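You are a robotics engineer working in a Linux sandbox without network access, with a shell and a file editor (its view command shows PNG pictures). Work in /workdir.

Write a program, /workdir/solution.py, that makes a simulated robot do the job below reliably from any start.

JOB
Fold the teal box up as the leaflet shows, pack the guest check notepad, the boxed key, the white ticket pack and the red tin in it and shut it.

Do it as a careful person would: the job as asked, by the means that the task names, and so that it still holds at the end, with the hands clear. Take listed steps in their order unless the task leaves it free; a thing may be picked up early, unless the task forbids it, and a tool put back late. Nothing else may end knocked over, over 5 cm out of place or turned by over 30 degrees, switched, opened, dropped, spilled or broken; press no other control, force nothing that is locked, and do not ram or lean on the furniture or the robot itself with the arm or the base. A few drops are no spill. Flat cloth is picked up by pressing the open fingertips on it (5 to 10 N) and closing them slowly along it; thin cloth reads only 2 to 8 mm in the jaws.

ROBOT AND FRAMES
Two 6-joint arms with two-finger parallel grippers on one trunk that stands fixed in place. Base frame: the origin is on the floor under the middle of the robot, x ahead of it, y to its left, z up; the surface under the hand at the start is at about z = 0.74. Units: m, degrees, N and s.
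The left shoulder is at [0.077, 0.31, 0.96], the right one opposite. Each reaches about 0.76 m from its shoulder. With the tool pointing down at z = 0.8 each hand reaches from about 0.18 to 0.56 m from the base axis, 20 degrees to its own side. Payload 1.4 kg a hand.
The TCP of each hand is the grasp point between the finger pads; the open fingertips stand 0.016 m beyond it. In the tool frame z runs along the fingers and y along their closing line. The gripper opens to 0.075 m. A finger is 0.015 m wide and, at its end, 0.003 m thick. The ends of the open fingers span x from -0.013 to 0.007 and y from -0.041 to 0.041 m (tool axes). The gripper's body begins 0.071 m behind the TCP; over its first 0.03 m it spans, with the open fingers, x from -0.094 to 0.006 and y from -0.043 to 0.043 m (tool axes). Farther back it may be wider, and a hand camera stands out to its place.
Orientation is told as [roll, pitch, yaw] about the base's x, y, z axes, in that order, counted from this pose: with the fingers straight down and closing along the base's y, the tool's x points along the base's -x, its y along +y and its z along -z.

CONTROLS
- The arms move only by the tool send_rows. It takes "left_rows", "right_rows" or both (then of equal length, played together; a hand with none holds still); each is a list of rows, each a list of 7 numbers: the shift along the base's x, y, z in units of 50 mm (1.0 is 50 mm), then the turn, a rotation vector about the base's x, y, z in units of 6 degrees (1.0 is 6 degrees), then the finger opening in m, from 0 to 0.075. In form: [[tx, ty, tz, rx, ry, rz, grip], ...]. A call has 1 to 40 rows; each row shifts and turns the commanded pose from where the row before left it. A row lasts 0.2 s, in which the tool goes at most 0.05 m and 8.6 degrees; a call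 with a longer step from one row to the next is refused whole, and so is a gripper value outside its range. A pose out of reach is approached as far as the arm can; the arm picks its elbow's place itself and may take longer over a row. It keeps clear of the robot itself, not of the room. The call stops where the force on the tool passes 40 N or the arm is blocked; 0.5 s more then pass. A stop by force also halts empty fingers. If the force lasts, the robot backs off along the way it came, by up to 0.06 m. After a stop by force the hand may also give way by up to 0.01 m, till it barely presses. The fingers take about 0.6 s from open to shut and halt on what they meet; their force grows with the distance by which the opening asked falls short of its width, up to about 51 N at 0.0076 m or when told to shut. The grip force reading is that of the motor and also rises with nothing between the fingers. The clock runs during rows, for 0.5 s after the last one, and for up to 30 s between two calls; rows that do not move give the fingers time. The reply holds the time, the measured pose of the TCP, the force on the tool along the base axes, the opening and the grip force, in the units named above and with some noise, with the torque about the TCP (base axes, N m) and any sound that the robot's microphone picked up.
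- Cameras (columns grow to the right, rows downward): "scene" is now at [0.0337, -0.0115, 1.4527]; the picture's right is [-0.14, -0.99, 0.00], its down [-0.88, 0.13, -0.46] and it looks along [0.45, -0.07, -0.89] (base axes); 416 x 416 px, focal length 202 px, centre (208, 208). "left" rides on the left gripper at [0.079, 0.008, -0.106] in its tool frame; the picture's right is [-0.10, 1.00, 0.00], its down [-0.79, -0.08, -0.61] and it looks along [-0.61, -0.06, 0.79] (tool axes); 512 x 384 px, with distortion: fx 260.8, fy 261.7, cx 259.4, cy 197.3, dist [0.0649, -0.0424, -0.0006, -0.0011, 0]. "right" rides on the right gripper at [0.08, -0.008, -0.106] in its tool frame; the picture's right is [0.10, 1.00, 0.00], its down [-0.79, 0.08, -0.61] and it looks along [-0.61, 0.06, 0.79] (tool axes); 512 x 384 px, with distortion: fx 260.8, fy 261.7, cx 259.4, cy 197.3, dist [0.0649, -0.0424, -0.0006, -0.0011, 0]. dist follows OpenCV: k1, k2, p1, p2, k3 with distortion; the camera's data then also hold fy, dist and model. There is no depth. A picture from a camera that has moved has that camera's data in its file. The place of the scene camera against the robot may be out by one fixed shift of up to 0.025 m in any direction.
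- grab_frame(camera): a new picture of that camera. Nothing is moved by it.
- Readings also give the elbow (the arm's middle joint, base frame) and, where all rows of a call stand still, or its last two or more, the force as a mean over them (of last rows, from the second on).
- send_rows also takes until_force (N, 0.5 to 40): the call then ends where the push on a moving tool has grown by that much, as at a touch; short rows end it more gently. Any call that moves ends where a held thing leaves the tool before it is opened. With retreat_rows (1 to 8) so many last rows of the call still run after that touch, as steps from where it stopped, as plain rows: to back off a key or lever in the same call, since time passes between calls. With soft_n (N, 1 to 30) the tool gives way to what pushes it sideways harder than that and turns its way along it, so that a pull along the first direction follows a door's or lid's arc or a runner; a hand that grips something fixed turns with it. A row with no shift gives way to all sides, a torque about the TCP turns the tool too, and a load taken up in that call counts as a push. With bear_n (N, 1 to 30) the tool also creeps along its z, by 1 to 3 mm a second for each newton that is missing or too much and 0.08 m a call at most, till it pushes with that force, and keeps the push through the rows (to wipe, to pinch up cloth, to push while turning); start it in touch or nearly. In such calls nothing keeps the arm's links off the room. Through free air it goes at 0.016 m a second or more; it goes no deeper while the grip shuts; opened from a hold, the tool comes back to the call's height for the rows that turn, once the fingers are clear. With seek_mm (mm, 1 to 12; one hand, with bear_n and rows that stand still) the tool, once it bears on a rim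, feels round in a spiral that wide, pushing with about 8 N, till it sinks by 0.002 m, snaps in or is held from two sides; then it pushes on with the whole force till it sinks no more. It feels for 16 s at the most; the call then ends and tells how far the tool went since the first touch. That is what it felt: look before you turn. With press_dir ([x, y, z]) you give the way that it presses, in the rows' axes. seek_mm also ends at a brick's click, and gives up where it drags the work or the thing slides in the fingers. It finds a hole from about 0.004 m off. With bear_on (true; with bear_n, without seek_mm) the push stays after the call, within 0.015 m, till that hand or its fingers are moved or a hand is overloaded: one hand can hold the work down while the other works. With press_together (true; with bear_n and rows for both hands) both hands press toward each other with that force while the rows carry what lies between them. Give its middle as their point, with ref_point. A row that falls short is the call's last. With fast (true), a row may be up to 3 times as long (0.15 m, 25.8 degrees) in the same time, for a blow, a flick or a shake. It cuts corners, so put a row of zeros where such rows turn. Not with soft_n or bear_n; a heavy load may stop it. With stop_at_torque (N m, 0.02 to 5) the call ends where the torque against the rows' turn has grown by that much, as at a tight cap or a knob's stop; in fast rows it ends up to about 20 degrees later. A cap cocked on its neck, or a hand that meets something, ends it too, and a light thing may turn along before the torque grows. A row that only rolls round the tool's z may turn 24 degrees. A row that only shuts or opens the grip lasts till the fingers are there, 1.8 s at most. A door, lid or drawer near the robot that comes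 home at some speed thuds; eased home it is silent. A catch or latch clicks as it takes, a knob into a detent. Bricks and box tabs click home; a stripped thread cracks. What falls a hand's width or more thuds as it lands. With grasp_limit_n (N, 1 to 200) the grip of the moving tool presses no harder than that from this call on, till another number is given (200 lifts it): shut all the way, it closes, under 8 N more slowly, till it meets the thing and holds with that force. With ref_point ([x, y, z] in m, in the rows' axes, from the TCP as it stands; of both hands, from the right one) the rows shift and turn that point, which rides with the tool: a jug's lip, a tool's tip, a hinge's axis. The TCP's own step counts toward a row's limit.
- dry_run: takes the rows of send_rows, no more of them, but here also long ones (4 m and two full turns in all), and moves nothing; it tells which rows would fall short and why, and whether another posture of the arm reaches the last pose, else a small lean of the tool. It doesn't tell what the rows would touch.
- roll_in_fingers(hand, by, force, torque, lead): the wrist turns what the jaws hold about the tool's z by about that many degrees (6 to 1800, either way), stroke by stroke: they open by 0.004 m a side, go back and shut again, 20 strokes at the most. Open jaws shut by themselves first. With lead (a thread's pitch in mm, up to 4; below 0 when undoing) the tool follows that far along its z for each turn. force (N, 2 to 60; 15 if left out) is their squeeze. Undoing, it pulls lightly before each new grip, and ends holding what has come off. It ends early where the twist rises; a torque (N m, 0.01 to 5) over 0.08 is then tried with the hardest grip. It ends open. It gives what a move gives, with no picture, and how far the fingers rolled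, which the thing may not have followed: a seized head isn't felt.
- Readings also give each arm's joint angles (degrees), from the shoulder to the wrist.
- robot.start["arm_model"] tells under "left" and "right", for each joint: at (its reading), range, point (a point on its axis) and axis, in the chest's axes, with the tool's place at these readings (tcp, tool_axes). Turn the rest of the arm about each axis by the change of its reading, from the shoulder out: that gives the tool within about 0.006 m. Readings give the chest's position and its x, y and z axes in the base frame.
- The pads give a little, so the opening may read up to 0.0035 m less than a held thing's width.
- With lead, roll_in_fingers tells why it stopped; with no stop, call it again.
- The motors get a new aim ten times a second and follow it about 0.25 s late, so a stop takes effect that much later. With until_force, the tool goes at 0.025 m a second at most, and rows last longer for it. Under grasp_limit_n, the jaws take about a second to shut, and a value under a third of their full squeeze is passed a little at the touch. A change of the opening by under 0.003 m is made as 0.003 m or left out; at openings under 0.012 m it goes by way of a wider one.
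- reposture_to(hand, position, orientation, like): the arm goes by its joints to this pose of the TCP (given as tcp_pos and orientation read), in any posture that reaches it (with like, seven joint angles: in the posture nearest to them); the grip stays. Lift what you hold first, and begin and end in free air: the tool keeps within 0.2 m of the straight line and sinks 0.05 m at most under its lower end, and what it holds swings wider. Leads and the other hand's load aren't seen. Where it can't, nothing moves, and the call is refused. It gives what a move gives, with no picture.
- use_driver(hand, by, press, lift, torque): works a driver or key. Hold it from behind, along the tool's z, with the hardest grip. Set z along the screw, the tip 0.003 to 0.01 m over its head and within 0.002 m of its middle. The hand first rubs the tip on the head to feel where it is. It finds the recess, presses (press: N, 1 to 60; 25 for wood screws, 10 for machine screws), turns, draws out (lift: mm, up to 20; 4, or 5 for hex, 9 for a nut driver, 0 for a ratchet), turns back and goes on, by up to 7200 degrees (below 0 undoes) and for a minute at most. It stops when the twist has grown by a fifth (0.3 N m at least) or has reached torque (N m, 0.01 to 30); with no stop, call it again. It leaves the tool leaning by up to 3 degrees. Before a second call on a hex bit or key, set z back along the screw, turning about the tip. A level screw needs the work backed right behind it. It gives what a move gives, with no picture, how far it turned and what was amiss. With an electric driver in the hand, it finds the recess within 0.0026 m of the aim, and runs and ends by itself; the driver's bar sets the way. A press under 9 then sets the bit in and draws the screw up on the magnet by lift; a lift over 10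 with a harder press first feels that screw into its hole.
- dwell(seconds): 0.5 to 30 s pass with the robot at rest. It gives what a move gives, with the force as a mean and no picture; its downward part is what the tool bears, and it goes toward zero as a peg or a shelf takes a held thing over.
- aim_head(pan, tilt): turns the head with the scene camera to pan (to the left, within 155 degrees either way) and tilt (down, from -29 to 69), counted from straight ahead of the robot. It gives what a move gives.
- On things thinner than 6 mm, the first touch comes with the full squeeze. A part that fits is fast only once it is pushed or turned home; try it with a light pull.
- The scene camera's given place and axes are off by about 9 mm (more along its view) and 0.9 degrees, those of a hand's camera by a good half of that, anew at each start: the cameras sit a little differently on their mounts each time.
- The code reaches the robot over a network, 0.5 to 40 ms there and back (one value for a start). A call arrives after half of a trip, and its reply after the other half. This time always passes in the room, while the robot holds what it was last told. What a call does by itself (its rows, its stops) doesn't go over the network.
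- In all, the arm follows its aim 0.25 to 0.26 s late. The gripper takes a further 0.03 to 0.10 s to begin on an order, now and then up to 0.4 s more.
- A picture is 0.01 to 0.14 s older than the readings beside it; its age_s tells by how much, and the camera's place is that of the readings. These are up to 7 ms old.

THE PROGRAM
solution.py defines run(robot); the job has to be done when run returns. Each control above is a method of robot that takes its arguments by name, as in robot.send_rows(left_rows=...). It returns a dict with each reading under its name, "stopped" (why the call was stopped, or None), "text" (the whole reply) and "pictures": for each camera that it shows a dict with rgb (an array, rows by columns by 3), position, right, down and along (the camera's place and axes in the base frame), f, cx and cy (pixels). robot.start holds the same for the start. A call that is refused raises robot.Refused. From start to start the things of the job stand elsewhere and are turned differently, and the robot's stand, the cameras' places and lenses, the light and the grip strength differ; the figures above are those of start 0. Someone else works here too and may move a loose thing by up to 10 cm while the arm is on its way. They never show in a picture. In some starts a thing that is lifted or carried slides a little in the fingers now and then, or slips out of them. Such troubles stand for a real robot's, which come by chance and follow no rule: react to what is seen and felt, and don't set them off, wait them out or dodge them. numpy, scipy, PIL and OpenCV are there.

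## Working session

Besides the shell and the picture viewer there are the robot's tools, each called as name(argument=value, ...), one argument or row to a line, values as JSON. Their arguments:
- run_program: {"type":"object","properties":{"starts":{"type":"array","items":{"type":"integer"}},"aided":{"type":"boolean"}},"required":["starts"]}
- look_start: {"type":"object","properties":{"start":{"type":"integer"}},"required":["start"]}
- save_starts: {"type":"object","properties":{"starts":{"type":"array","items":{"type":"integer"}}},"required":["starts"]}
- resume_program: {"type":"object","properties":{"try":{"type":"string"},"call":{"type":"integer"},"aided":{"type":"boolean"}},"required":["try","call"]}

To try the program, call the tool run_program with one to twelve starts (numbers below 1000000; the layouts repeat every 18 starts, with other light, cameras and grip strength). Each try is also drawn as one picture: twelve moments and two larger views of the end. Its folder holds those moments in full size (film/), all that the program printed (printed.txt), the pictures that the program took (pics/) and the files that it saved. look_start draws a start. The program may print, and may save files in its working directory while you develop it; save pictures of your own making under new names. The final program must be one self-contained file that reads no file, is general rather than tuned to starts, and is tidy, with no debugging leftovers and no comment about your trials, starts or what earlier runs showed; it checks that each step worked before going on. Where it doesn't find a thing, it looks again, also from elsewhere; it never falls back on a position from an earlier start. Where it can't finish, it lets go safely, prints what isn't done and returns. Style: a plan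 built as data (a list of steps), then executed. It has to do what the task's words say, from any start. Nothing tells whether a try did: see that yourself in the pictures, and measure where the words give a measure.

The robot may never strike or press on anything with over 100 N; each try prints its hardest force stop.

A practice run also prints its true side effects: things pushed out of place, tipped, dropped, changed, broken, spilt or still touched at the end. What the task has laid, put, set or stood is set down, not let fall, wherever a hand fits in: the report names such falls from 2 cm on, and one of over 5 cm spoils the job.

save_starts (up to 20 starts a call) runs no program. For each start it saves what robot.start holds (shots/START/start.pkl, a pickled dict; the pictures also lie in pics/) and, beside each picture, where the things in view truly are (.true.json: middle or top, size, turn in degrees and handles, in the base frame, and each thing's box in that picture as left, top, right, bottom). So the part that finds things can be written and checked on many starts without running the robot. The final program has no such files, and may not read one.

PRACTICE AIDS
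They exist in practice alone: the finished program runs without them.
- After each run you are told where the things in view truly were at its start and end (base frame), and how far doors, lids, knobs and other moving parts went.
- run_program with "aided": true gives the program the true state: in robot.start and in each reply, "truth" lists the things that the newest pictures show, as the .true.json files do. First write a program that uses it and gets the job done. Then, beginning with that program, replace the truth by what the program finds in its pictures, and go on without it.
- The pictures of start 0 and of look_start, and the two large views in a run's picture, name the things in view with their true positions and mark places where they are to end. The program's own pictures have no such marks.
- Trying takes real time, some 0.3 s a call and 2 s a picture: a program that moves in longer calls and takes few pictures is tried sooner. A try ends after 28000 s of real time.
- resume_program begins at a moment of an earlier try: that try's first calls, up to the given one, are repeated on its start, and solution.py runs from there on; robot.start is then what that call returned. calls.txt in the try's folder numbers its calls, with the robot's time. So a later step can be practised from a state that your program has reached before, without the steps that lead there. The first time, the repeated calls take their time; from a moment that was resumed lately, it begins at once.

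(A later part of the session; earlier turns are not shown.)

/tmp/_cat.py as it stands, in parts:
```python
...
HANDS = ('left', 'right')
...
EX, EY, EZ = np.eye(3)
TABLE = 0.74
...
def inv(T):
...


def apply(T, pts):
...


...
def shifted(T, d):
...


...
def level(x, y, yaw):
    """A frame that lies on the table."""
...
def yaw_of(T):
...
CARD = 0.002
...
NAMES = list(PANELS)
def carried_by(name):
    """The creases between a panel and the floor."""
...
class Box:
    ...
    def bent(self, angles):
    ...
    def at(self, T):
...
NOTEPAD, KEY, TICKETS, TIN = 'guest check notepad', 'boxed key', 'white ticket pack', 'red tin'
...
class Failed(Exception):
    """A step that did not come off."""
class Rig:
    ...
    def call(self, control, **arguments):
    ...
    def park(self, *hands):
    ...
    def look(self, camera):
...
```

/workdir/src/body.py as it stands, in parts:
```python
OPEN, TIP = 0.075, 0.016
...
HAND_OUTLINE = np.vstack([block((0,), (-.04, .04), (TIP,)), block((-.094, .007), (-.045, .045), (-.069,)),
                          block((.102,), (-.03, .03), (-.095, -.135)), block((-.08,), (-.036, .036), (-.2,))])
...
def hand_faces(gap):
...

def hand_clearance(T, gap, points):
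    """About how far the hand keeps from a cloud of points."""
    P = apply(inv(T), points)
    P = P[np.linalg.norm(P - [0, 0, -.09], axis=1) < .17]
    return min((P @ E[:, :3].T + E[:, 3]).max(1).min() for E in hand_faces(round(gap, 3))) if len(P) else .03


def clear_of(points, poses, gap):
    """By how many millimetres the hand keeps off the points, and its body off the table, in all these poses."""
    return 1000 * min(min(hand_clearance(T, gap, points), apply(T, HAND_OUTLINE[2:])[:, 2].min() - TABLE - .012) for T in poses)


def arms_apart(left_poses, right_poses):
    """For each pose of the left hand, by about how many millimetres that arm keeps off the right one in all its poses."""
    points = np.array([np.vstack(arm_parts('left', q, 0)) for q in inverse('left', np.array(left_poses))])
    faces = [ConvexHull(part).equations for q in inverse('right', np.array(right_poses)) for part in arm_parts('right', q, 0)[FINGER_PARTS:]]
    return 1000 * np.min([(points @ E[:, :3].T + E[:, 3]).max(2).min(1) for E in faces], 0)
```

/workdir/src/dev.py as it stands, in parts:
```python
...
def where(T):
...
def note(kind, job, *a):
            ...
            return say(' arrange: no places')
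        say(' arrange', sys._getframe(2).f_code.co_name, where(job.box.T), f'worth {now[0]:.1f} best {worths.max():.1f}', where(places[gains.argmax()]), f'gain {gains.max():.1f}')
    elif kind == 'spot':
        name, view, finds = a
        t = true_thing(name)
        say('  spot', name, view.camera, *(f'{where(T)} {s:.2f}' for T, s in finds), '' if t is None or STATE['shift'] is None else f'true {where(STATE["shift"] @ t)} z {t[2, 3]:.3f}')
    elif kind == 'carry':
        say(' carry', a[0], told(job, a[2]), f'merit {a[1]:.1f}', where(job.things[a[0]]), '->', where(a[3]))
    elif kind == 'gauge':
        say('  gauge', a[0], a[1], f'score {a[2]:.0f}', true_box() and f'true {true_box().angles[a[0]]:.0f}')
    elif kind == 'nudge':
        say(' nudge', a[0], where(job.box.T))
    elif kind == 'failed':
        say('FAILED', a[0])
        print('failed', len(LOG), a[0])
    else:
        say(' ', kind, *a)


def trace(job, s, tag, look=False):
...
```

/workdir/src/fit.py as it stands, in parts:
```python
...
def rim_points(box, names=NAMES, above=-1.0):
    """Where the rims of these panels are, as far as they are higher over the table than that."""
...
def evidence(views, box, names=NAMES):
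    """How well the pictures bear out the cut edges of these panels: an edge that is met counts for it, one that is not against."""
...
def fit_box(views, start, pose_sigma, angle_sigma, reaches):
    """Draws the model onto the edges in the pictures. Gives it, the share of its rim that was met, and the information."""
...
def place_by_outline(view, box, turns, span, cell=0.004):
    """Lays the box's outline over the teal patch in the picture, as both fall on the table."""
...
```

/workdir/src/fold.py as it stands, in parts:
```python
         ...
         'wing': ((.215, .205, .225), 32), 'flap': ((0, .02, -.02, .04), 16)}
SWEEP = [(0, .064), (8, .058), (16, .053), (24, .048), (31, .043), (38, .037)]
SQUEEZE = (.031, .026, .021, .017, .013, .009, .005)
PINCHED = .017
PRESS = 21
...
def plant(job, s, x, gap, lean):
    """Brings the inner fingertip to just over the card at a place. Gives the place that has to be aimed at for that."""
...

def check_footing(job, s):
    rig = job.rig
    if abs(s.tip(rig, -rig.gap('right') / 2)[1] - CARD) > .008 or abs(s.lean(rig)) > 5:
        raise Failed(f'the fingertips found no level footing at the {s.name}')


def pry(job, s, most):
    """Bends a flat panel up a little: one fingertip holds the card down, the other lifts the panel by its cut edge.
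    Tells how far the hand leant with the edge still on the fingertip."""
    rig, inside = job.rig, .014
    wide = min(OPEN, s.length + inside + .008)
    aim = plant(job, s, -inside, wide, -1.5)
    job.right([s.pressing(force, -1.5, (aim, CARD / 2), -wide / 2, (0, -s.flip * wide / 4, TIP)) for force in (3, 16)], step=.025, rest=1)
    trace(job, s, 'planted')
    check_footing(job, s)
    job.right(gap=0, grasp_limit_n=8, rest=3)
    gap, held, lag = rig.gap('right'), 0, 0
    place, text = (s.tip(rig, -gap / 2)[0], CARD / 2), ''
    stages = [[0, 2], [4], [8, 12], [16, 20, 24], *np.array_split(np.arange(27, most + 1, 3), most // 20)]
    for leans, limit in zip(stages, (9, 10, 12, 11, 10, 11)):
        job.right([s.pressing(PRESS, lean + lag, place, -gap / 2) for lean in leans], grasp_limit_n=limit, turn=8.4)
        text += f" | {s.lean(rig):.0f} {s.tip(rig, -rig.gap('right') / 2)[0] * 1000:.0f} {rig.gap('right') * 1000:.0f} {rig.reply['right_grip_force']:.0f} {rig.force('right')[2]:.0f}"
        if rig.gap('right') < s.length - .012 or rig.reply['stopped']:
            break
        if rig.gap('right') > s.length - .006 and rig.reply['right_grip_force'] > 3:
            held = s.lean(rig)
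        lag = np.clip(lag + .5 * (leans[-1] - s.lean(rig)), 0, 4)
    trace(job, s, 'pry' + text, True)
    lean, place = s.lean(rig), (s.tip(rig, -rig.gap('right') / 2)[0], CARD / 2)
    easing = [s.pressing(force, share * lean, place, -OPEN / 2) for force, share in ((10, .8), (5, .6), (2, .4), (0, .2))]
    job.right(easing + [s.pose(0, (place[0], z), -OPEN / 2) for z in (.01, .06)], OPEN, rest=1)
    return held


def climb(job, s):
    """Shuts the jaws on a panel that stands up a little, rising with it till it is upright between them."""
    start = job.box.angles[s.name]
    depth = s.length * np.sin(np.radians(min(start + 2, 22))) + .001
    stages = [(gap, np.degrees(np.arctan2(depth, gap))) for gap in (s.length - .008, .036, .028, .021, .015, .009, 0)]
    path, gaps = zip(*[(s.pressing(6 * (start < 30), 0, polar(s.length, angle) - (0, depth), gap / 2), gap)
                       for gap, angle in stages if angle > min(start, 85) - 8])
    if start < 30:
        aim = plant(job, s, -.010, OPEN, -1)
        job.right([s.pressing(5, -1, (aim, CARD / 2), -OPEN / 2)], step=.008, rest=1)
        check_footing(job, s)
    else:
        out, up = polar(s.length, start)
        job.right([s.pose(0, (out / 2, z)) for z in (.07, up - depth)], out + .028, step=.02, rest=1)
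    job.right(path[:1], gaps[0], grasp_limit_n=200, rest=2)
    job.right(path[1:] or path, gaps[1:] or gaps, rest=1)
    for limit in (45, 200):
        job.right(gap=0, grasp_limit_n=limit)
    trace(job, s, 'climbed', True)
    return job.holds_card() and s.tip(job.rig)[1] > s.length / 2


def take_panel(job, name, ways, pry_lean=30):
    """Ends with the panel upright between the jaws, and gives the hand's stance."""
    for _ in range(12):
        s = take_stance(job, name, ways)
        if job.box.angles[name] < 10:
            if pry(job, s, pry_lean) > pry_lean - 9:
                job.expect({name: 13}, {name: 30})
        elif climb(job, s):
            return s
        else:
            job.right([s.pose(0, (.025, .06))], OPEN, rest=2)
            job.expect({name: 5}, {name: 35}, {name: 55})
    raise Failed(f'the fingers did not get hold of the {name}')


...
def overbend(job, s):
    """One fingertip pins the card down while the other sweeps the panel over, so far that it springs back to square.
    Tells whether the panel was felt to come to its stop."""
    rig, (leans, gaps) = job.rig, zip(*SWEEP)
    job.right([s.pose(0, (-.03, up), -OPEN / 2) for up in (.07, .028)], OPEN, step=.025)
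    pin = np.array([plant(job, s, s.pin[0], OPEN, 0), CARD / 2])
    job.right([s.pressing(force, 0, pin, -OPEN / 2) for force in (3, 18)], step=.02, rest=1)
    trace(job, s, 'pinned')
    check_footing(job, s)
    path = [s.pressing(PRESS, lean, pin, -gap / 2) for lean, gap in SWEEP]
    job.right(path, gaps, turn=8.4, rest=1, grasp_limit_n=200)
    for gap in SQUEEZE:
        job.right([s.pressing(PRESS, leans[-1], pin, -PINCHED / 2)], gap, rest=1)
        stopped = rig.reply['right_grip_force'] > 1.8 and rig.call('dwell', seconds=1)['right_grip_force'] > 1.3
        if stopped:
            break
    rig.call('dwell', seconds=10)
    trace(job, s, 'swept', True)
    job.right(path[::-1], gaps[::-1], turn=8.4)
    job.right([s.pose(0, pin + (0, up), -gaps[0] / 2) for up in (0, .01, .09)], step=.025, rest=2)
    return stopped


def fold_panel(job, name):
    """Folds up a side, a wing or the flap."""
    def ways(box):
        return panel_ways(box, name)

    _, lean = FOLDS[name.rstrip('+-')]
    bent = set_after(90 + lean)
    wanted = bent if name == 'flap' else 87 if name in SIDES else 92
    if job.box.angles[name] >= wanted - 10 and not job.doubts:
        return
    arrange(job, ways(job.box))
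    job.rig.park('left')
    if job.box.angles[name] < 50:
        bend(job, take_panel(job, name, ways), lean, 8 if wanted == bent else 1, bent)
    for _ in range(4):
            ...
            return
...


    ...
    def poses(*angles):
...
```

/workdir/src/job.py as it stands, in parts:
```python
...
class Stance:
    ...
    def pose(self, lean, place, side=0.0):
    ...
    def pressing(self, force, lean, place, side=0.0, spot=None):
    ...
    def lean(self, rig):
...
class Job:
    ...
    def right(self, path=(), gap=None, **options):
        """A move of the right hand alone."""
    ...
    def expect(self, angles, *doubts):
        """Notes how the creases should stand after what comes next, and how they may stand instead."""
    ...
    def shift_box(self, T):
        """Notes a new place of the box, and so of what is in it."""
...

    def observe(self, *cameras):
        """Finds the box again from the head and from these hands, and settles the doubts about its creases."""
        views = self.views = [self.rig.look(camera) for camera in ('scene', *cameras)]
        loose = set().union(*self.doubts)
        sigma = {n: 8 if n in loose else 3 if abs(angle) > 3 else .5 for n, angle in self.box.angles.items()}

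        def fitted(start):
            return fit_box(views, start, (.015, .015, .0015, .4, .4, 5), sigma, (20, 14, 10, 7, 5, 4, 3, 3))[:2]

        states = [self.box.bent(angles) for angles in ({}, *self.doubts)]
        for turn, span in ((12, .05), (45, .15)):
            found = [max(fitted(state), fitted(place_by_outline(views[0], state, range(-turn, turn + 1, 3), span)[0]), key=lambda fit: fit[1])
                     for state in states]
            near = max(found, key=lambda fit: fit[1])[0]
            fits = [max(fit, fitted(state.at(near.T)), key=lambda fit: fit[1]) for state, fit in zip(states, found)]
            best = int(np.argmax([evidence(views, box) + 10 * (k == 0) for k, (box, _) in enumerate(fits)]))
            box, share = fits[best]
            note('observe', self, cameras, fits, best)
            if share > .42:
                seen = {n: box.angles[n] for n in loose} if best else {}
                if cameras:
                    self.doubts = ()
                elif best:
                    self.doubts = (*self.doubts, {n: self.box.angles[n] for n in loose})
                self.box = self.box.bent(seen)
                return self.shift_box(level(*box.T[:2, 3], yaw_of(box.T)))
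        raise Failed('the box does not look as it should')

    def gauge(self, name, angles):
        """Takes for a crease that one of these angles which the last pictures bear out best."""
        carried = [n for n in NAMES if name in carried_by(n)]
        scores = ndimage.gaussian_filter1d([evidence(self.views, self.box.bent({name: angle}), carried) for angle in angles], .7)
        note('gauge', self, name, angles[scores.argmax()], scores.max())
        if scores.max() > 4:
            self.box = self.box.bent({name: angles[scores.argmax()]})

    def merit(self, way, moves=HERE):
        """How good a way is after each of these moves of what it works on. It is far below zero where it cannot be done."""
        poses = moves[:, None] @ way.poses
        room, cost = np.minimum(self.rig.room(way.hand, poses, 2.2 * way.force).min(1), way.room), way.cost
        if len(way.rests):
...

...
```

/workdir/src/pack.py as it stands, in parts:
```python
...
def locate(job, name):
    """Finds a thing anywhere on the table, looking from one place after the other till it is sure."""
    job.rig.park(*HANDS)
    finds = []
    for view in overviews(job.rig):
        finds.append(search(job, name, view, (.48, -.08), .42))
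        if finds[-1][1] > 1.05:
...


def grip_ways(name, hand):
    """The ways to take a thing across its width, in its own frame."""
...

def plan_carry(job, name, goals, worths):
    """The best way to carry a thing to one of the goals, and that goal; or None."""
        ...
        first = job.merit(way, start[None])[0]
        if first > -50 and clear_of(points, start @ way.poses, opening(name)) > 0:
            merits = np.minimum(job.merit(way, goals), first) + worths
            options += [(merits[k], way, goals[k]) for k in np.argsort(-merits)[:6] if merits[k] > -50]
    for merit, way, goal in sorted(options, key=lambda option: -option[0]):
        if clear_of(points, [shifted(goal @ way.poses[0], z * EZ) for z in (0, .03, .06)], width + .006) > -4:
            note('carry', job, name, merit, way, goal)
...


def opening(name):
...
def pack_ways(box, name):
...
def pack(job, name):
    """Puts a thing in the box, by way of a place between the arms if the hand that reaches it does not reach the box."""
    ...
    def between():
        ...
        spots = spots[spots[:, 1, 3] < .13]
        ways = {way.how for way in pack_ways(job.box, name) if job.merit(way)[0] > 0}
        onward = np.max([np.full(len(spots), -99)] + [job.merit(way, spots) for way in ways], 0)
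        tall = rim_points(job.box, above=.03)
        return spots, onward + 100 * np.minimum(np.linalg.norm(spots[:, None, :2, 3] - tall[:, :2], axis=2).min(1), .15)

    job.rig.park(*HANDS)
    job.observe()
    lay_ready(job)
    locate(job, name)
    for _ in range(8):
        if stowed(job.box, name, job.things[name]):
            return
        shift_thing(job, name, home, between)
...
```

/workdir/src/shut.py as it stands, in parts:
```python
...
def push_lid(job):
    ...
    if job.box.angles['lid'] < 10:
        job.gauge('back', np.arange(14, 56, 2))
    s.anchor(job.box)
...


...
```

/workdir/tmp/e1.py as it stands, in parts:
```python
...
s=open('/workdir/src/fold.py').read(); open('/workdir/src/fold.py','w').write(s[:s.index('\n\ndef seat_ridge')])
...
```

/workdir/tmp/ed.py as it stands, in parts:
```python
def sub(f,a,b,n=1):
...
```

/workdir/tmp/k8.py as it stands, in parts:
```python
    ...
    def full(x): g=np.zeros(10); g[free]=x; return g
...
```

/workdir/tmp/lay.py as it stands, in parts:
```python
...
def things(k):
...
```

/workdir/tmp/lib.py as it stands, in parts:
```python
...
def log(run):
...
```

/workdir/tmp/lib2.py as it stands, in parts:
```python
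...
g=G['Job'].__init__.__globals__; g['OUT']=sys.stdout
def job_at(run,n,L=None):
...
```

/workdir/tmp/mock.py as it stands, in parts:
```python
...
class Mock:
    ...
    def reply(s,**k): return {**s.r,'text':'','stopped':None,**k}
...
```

View /workdir/tmp/a.png

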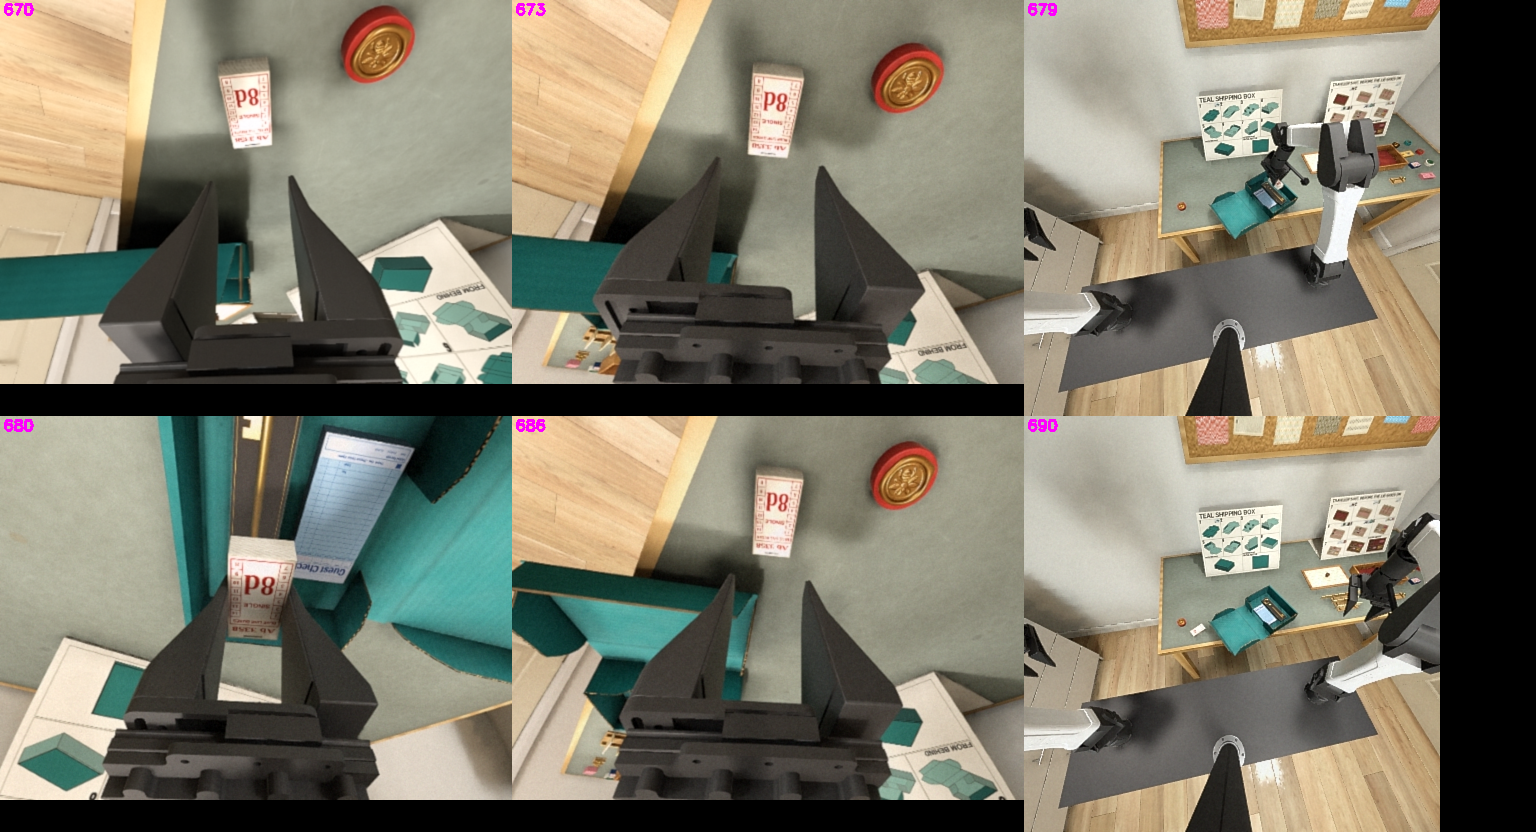

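```bash
cd /workdir; sed -n '/^def rim_points/,/^def /p;/^def evidence/,/^def /p' src/fit.py src/table.py
```

```text
def rim_points(box, names=NAMES, above=-1.0):
    """Where the rims of these panels are, as far as they are higher over the table than that."""
    F = np.array([box.frames[n] for n in NAMES])[RIM_PANEL]
    P = np.einsum('nij,nj->ni', F[:, :3, :3], RIM_POINT) + F[:, :3, 3]
    return P[np.isin(RIM_PANEL, [NAMES.index(n) for n in names]) & (P[:, 2] > TABLE + above)]


def rim_in_view(view, box):
def evidence(views, box, names=NAMES):
    """How well the pictures bear out the cut edges of these panels: an edge that is met counts for it, one that is not against."""
    total = 0.0
    for view in views:
        k, _, uv, out = rim_in_view(view, box)
        meant = np.isin(RIM_PANEL[k], [NAMES.index(n) for n in names]) & ~RIM_CREASE[k]
        if meant.any():
            offset, found = rim_offsets(view, k[meant], uv[meant], out[meant], 2.5)
            total += np.sum(found * np.exp(-(offset / 2.5) ** 2) - .3)
    return total


def twist(x):
```

```bash
cd /workdir; python3 - <<'E'
import sys; sys.path.insert(0,'/workdir/tmp')
from ed import *
between('job.py',"    def observe(self","    def merit(self",'''    def observe(self, *cameras):
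        """Finds the box again from the head and from these hands, and settles the doubts about its creases.
        If it is not as expected, it is sought farther off, and then with every crease in doubt."""
        views = self.views = [self.rig.look(camera) for camera in ('scene', *cameras)]
        for turn, span in ((12, .05), (45, .15)):
            loose = set().union(*self.doubts)
            box, share, best = self.best_fit([self.box.bent(angles) for angles in ({}, *self.doubts)], loose, turn, span)
            if share > .42:
                break
        else:
            for name in NAMES[1:]:
                box = gauged(views, box, name, np.arange(0, 100, 6), 8)
            loose = {name for name in NAMES[1:] if abs(box.angles[name] - self.box.angles[name]) > 8}
            box, share, best = self.best_fit([box], loose, 12, .05)
            if share < .42:
                raise Failed('the box does not look as it should')
        seen = {n: box.angles[n] for n in loose if best or abs(box.angles[n] - self.box.angles[n]) > 8}
        if cameras:
            self.doubts = ()
        elif seen:
            self.doubts = (*self.doubts, {n: self.box.angles[n] for n in seen})
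        self.box = self.box.bent(seen)
        self.shift_box(level(*box.T[:2, 3], yaw_of(box.T)))

    def best_fit(self, states, loose, turn, span):
        """Fits each state of the box to the last pictures. Gives the best fit, the share of its edges that was met, and its number."""
        sigma = {n: 8 if n in loose else 3 if abs(angle) > 3 else .5 for n, angle in self.box.angles.items()}

        def fitted(start):
            return fit_box(self.views, start, (.015, .015, .0015, .4, .4, 5), sigma, (20, 14, 10, 7, 5, 4, 3, 3))[:2]

        outlined = [place_by_outline(self.views[0], state, range(-turn, turn + 1, 3), span)[0] for state in states]
        found = [max(fitted(state), fitted(other), key=lambda fit: fit[1]) for state, other in zip(states, outlined)]
        near = max(found, key=lambda fit: fit[1])[0]
        fits = [max(fit, fitted(state.at(near.T)), key=lambda fit: fit[1]) for state, fit in zip(states, found)]
        best = int(np.argmax([evidence(self.views, box) + 10 * (k == 0) for k, (box, _) in enumerate(fits)]))
        note('observe', self, [view.camera for view in self.views[1:]], fits, best)
        return *fits[best], best

''')
sub('fit.py','def twist(x):','''def gauged(views, box, name, angles, lead):
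    """The box with a crease at that one of these angles which the pictures bear out best, if it leads the present one by so much."""
    carried = [n for n in NAMES if name in carried_by(n)]
    scores = ndimage.gaussian_filter1d([evidence(views, box.bent({name: angle}), carried) for angle in angles], .7)
    return box.bent({name: angles[scores.argmax()]}) if scores.max() > max(evidence(views, box, carried) + lead, 4) else box


def twist(x):''')
sub('shut.py',"job.gauge('back', np.arange(14, 56, 2))","job.box = gauged(job.views, job.box, 'back', np.arange(10, 56, 2), -3)")
between('dev.py',"    elif kind == 'gauge':","    elif kind == 'nudge':","")
sub('fold.py',"rig.gap('right') > s.length - .006 and","rig.gap('right') > s.length - .009 and")
sub('fold.py','''            if pry(job, s, pry_lean) > pry_lean - 9:
                job.expect({name: 13}, {name: 30})
''','''            job.expect({}, {name: 15}, {name: 32}, {name: 50})
            if pry(job, s, pry_lean) > pry_lean - 9:
                job.expect({name: 13}, {name: 30})
''')
sub('fold.py',"job.right(path[:1], gaps[0], grasp_limit_n=200, rest=2)","job.right(path[:1] * 4, gaps[0] + np.linspace(.0105, 0, 4), grasp_limit_n=200, rest=2)")
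sub('fold.py',"SWEEP = [(0, .064), (8, .058), (16, .053), (24, .048), (31, .043), (38, .037)]","SWEEP = np.linspace((2, .064), (38, .037), 9)")
sub('fold.py',".017, .013, .009, .005)",".017, .013, .009)")
between('fold.py',"    rig, (leans, gaps) = job.rig, zip(*SWEEP)","def fold_panel",'''    rig, (leans, gaps) = job.rig, SWEEP.T
    job.right([s.pose(0, (-.03, up), -OPEN / 2) for up in (.07, .028)], OPEN, step=.025)
    pin = np.array([plant(job, s, s.pin[0], gaps[0], leans[0]), CARD / 2])
    job.right([s.pressing(force, leans[0], pin, -gaps[0] / 2) for force in (3, 18)], step=.02, rest=1)
    trace(job, s, 'pinned')
    check_footing(job, s, leans[0])
    path = [s.pressing(PRESS, lean, pin, -gap / 2) for lean, gap in SWEEP]
    steady, met = job.right(path, gaps, rest=1, grasp_limit_n=200), False
    for gap in SQUEEZE:
        if steady and not met:
            steady = job.right([s.pressing(PRESS, leans[-1], pin, -PINCHED / 2)], gap, rest=1)
            met = rig.reply['right_grip_force'] > 1.8 and rig.call('dwell', seconds=1)['right_grip_force'] > 1.3
    if steady:
        rig.call('dwell', seconds=10)
        trace(job, s, 'swept', True)
        job.right(path[::-2], gaps[::-2], turn=8.4)
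    job.right([s.pose(0, pin + (0, up), -gaps[0] / 2) for up in (.003, .01, .09)], gaps[0], step=.025, rest=2)
    return steady and met


''')
sub('fold.py','def check_footing(job, s):','def check_footing(job, s, lean=0):')
sub('fold.py',"or abs(s.lean(rig)) > 5:","or abs(s.lean(rig) - lean) > 5:")
between('body.py','def hand_clearance','def arms_apart','''def hand_clearance(T, gap, points):
    """About how far the hand keeps from a cloud of points, up to three centimetres."""
    P = apply(inv(T), points)
    P = P[np.linalg.norm(P - [0, 0, -.09], axis=1) < .17]
    return min((P @ E[:, :3].T + E[:, 3]).max(1).min(initial=.03) for E in hand_faces(round(gap, 3)))


def clear_of(points, poses, gap):
    """By how many millimetres the hand keeps off the points, and its body off the table, in all these poses."""
    return 1000 * min(min(hand_clearance(T, gap, points), apply(T, HAND_OUTLINE[2:])[:, 2].min() - TABLE - .012) for T in poses)


''')
sub('pack.py',"if first > -50 and clear_of(points, start @ way.poses, opening(name)) > 0:\n            merits = np.minimum(job.merit(way, goals), first) + worths",
"room = min(clear_of(points, start @ way.poses, opening(name)), off_lid(job, start, way)) if first > -50 else -1\n        if room > 0:\n            merits = np.minimum(job.merit(way, goals), min(first, room + 5)) + worths")
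sub('pack.py','def plan_carry','''def off_lid(job, place, way):
    """By how many millimetres more than it must the hand keeps off the raised lid on its way down to a thing."""
    lid = rim_points(job.box, ('lid', 'flap', 'wing-', 'wing+'), .06)
    return clear_of(lid, [shifted(place @ way.poses[0], z * EZ) for z in (0, .03, .06)], OPEN) - 10


def plan_carry''')
sub('pack.py',"        if clear_of(points, [shifted(goal @ way.poses[0], z * EZ) for z in (0, .03, .06)], width + .006) > -4:",
"        if clear_of(points, [shifted(goal @ way.poses[0], z * EZ) for z in (0, .03, .06)], width + .006) > -4 and off_lid(job, goal, way) > 0:")
between('pack.py',"        ways = {way.how for way","\n    job.rig.park(*HANDS)\n    job.observe()\n    lay",'''        tall = rim_points(job.box, above=.03)
        apart = np.linalg.norm(spots[:, None, :2, 3] - tall[:, :2], axis=2).min(1)
        onward = np.full(len(spots), -99.0)
        for way in {way.how for way in pack_ways(job.box, name) if job.merit(way)[0] > 0}:
            merits = job.merit(way, spots)
            for k in np.flatnonzero((merits > np.maximum(onward, -50)) & (apart < .14)):
                merits[k] -= 100 * (off_lid(job, spots[k], way) < 8)
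            onward = np.maximum(onward, merits)
        return spots, onward + 100 * np.minimum(apart, .15)
''')
E
./build.sh ""; python3 tmp/undefined.py; cd tmp; cat > x.py <<'E'
from lib2 import *
import time
L=log('074_start27')
job=job_at('074_start27',673,L); name=TICKETS; print(where(job.things[name]))
for way in grip_ways(name,'right'):
    if way.cost<2.5: print(way.how, job.merit(way,job.things[name][None]).round(), round(off_lid(job,job.things[name],way)))
job=job_at('074_start27',658,L); job.things[name]=level(.543,.117,150)
g['carry']=lambda *a: (_ for _ in ()).throw(SystemExit(time.time()-t)); g['lay_ready']=lambda j:0; g['locate']=lambda *a:0; job.observe=lambda:0; job.rig.park=lambda *a:0
t=time.time(); pack(job,name)
E
python3 x.py
```

```text
undefined set()
unused ['run', 'run'] twice {'run'}
(0.411,0.070,118)
-10 [-132.] -7
-10 [10.] -25
0 [-117.] -11
0 [10.] -22
0 [-111.] -11
0 [10.] -23
0 [-121.] -11
0 [9.] -18
10 [6.] -20
10 [4.] -7
#0  carry white ticket pack left 30 cost 6.0 room 99 merit 24.1 (0.543,0.117,150) -> (0.415,0.065,150)0.241776704788208
```

```bash
cd /workdir; ls; cat src/ORDER; wc -l src/*.py; cat build.sh
```

```text
__pycache__
build.sh
old
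pics
runs
shots
solution.py
src
start0
tmp
kin.py body.py cam.py box.py fit.py table.py rig.py calib.py job.py fold.py pack.py shut.py plan.py
    88 src/body.py
    79 src/box.py
   105 src/calib.py
    55 src/cam.py
   172 src/dev.py
    32 src/e_dry.py
     4 src/e_survey.py
   157 src/fit.py
   480 src/fold.py
   274 src/job.py
   141 src/kin.py
   294 src/pack.py
    77 src/plan.py
   187 src/rig.py
   142 src/shut.py
   153 src/table.py
  2440 total
#!/bin/bash
# build.sh [EXPERIMENT [RUN CALL [STEP]]]
cd /workdir/src; cat $(cat ORDER) dev.py $1 > ../solution.py
python3 - "$2" "$3" "$4" >> ../solution.py <<'P'
import sys,pickle,glob,base64,zlib,numpy as np
if sys.argv[1]:
    n=int(sys.argv[2]);a=dict(pickle.load(open((glob.glob(f'/workdir/runs/{sys.argv[1]}/log.pkl') or glob.glob(f'/workdir/runs/{sys.argv[1]}*/log.pkl'))[0],'rb'))[n-1]['after'],n=n)
    if a['table']: a['table']={k:(v.astype(np.float16).astype(np.float32) if getattr(v,'ndim',0)==2 and v.dtype==float else v) for k,v in a['table'].items() if k!='cells'}
    if sys.argv[3]: a['step']=int(sys.argv[3])
    print('\n\nRESUME =',repr(base64.b64encode(zlib.compress(pickle.dumps(a))).decode()))
else: print('\n\nRESUME = None')
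P
python3 -m py_compile ../solution.py
```

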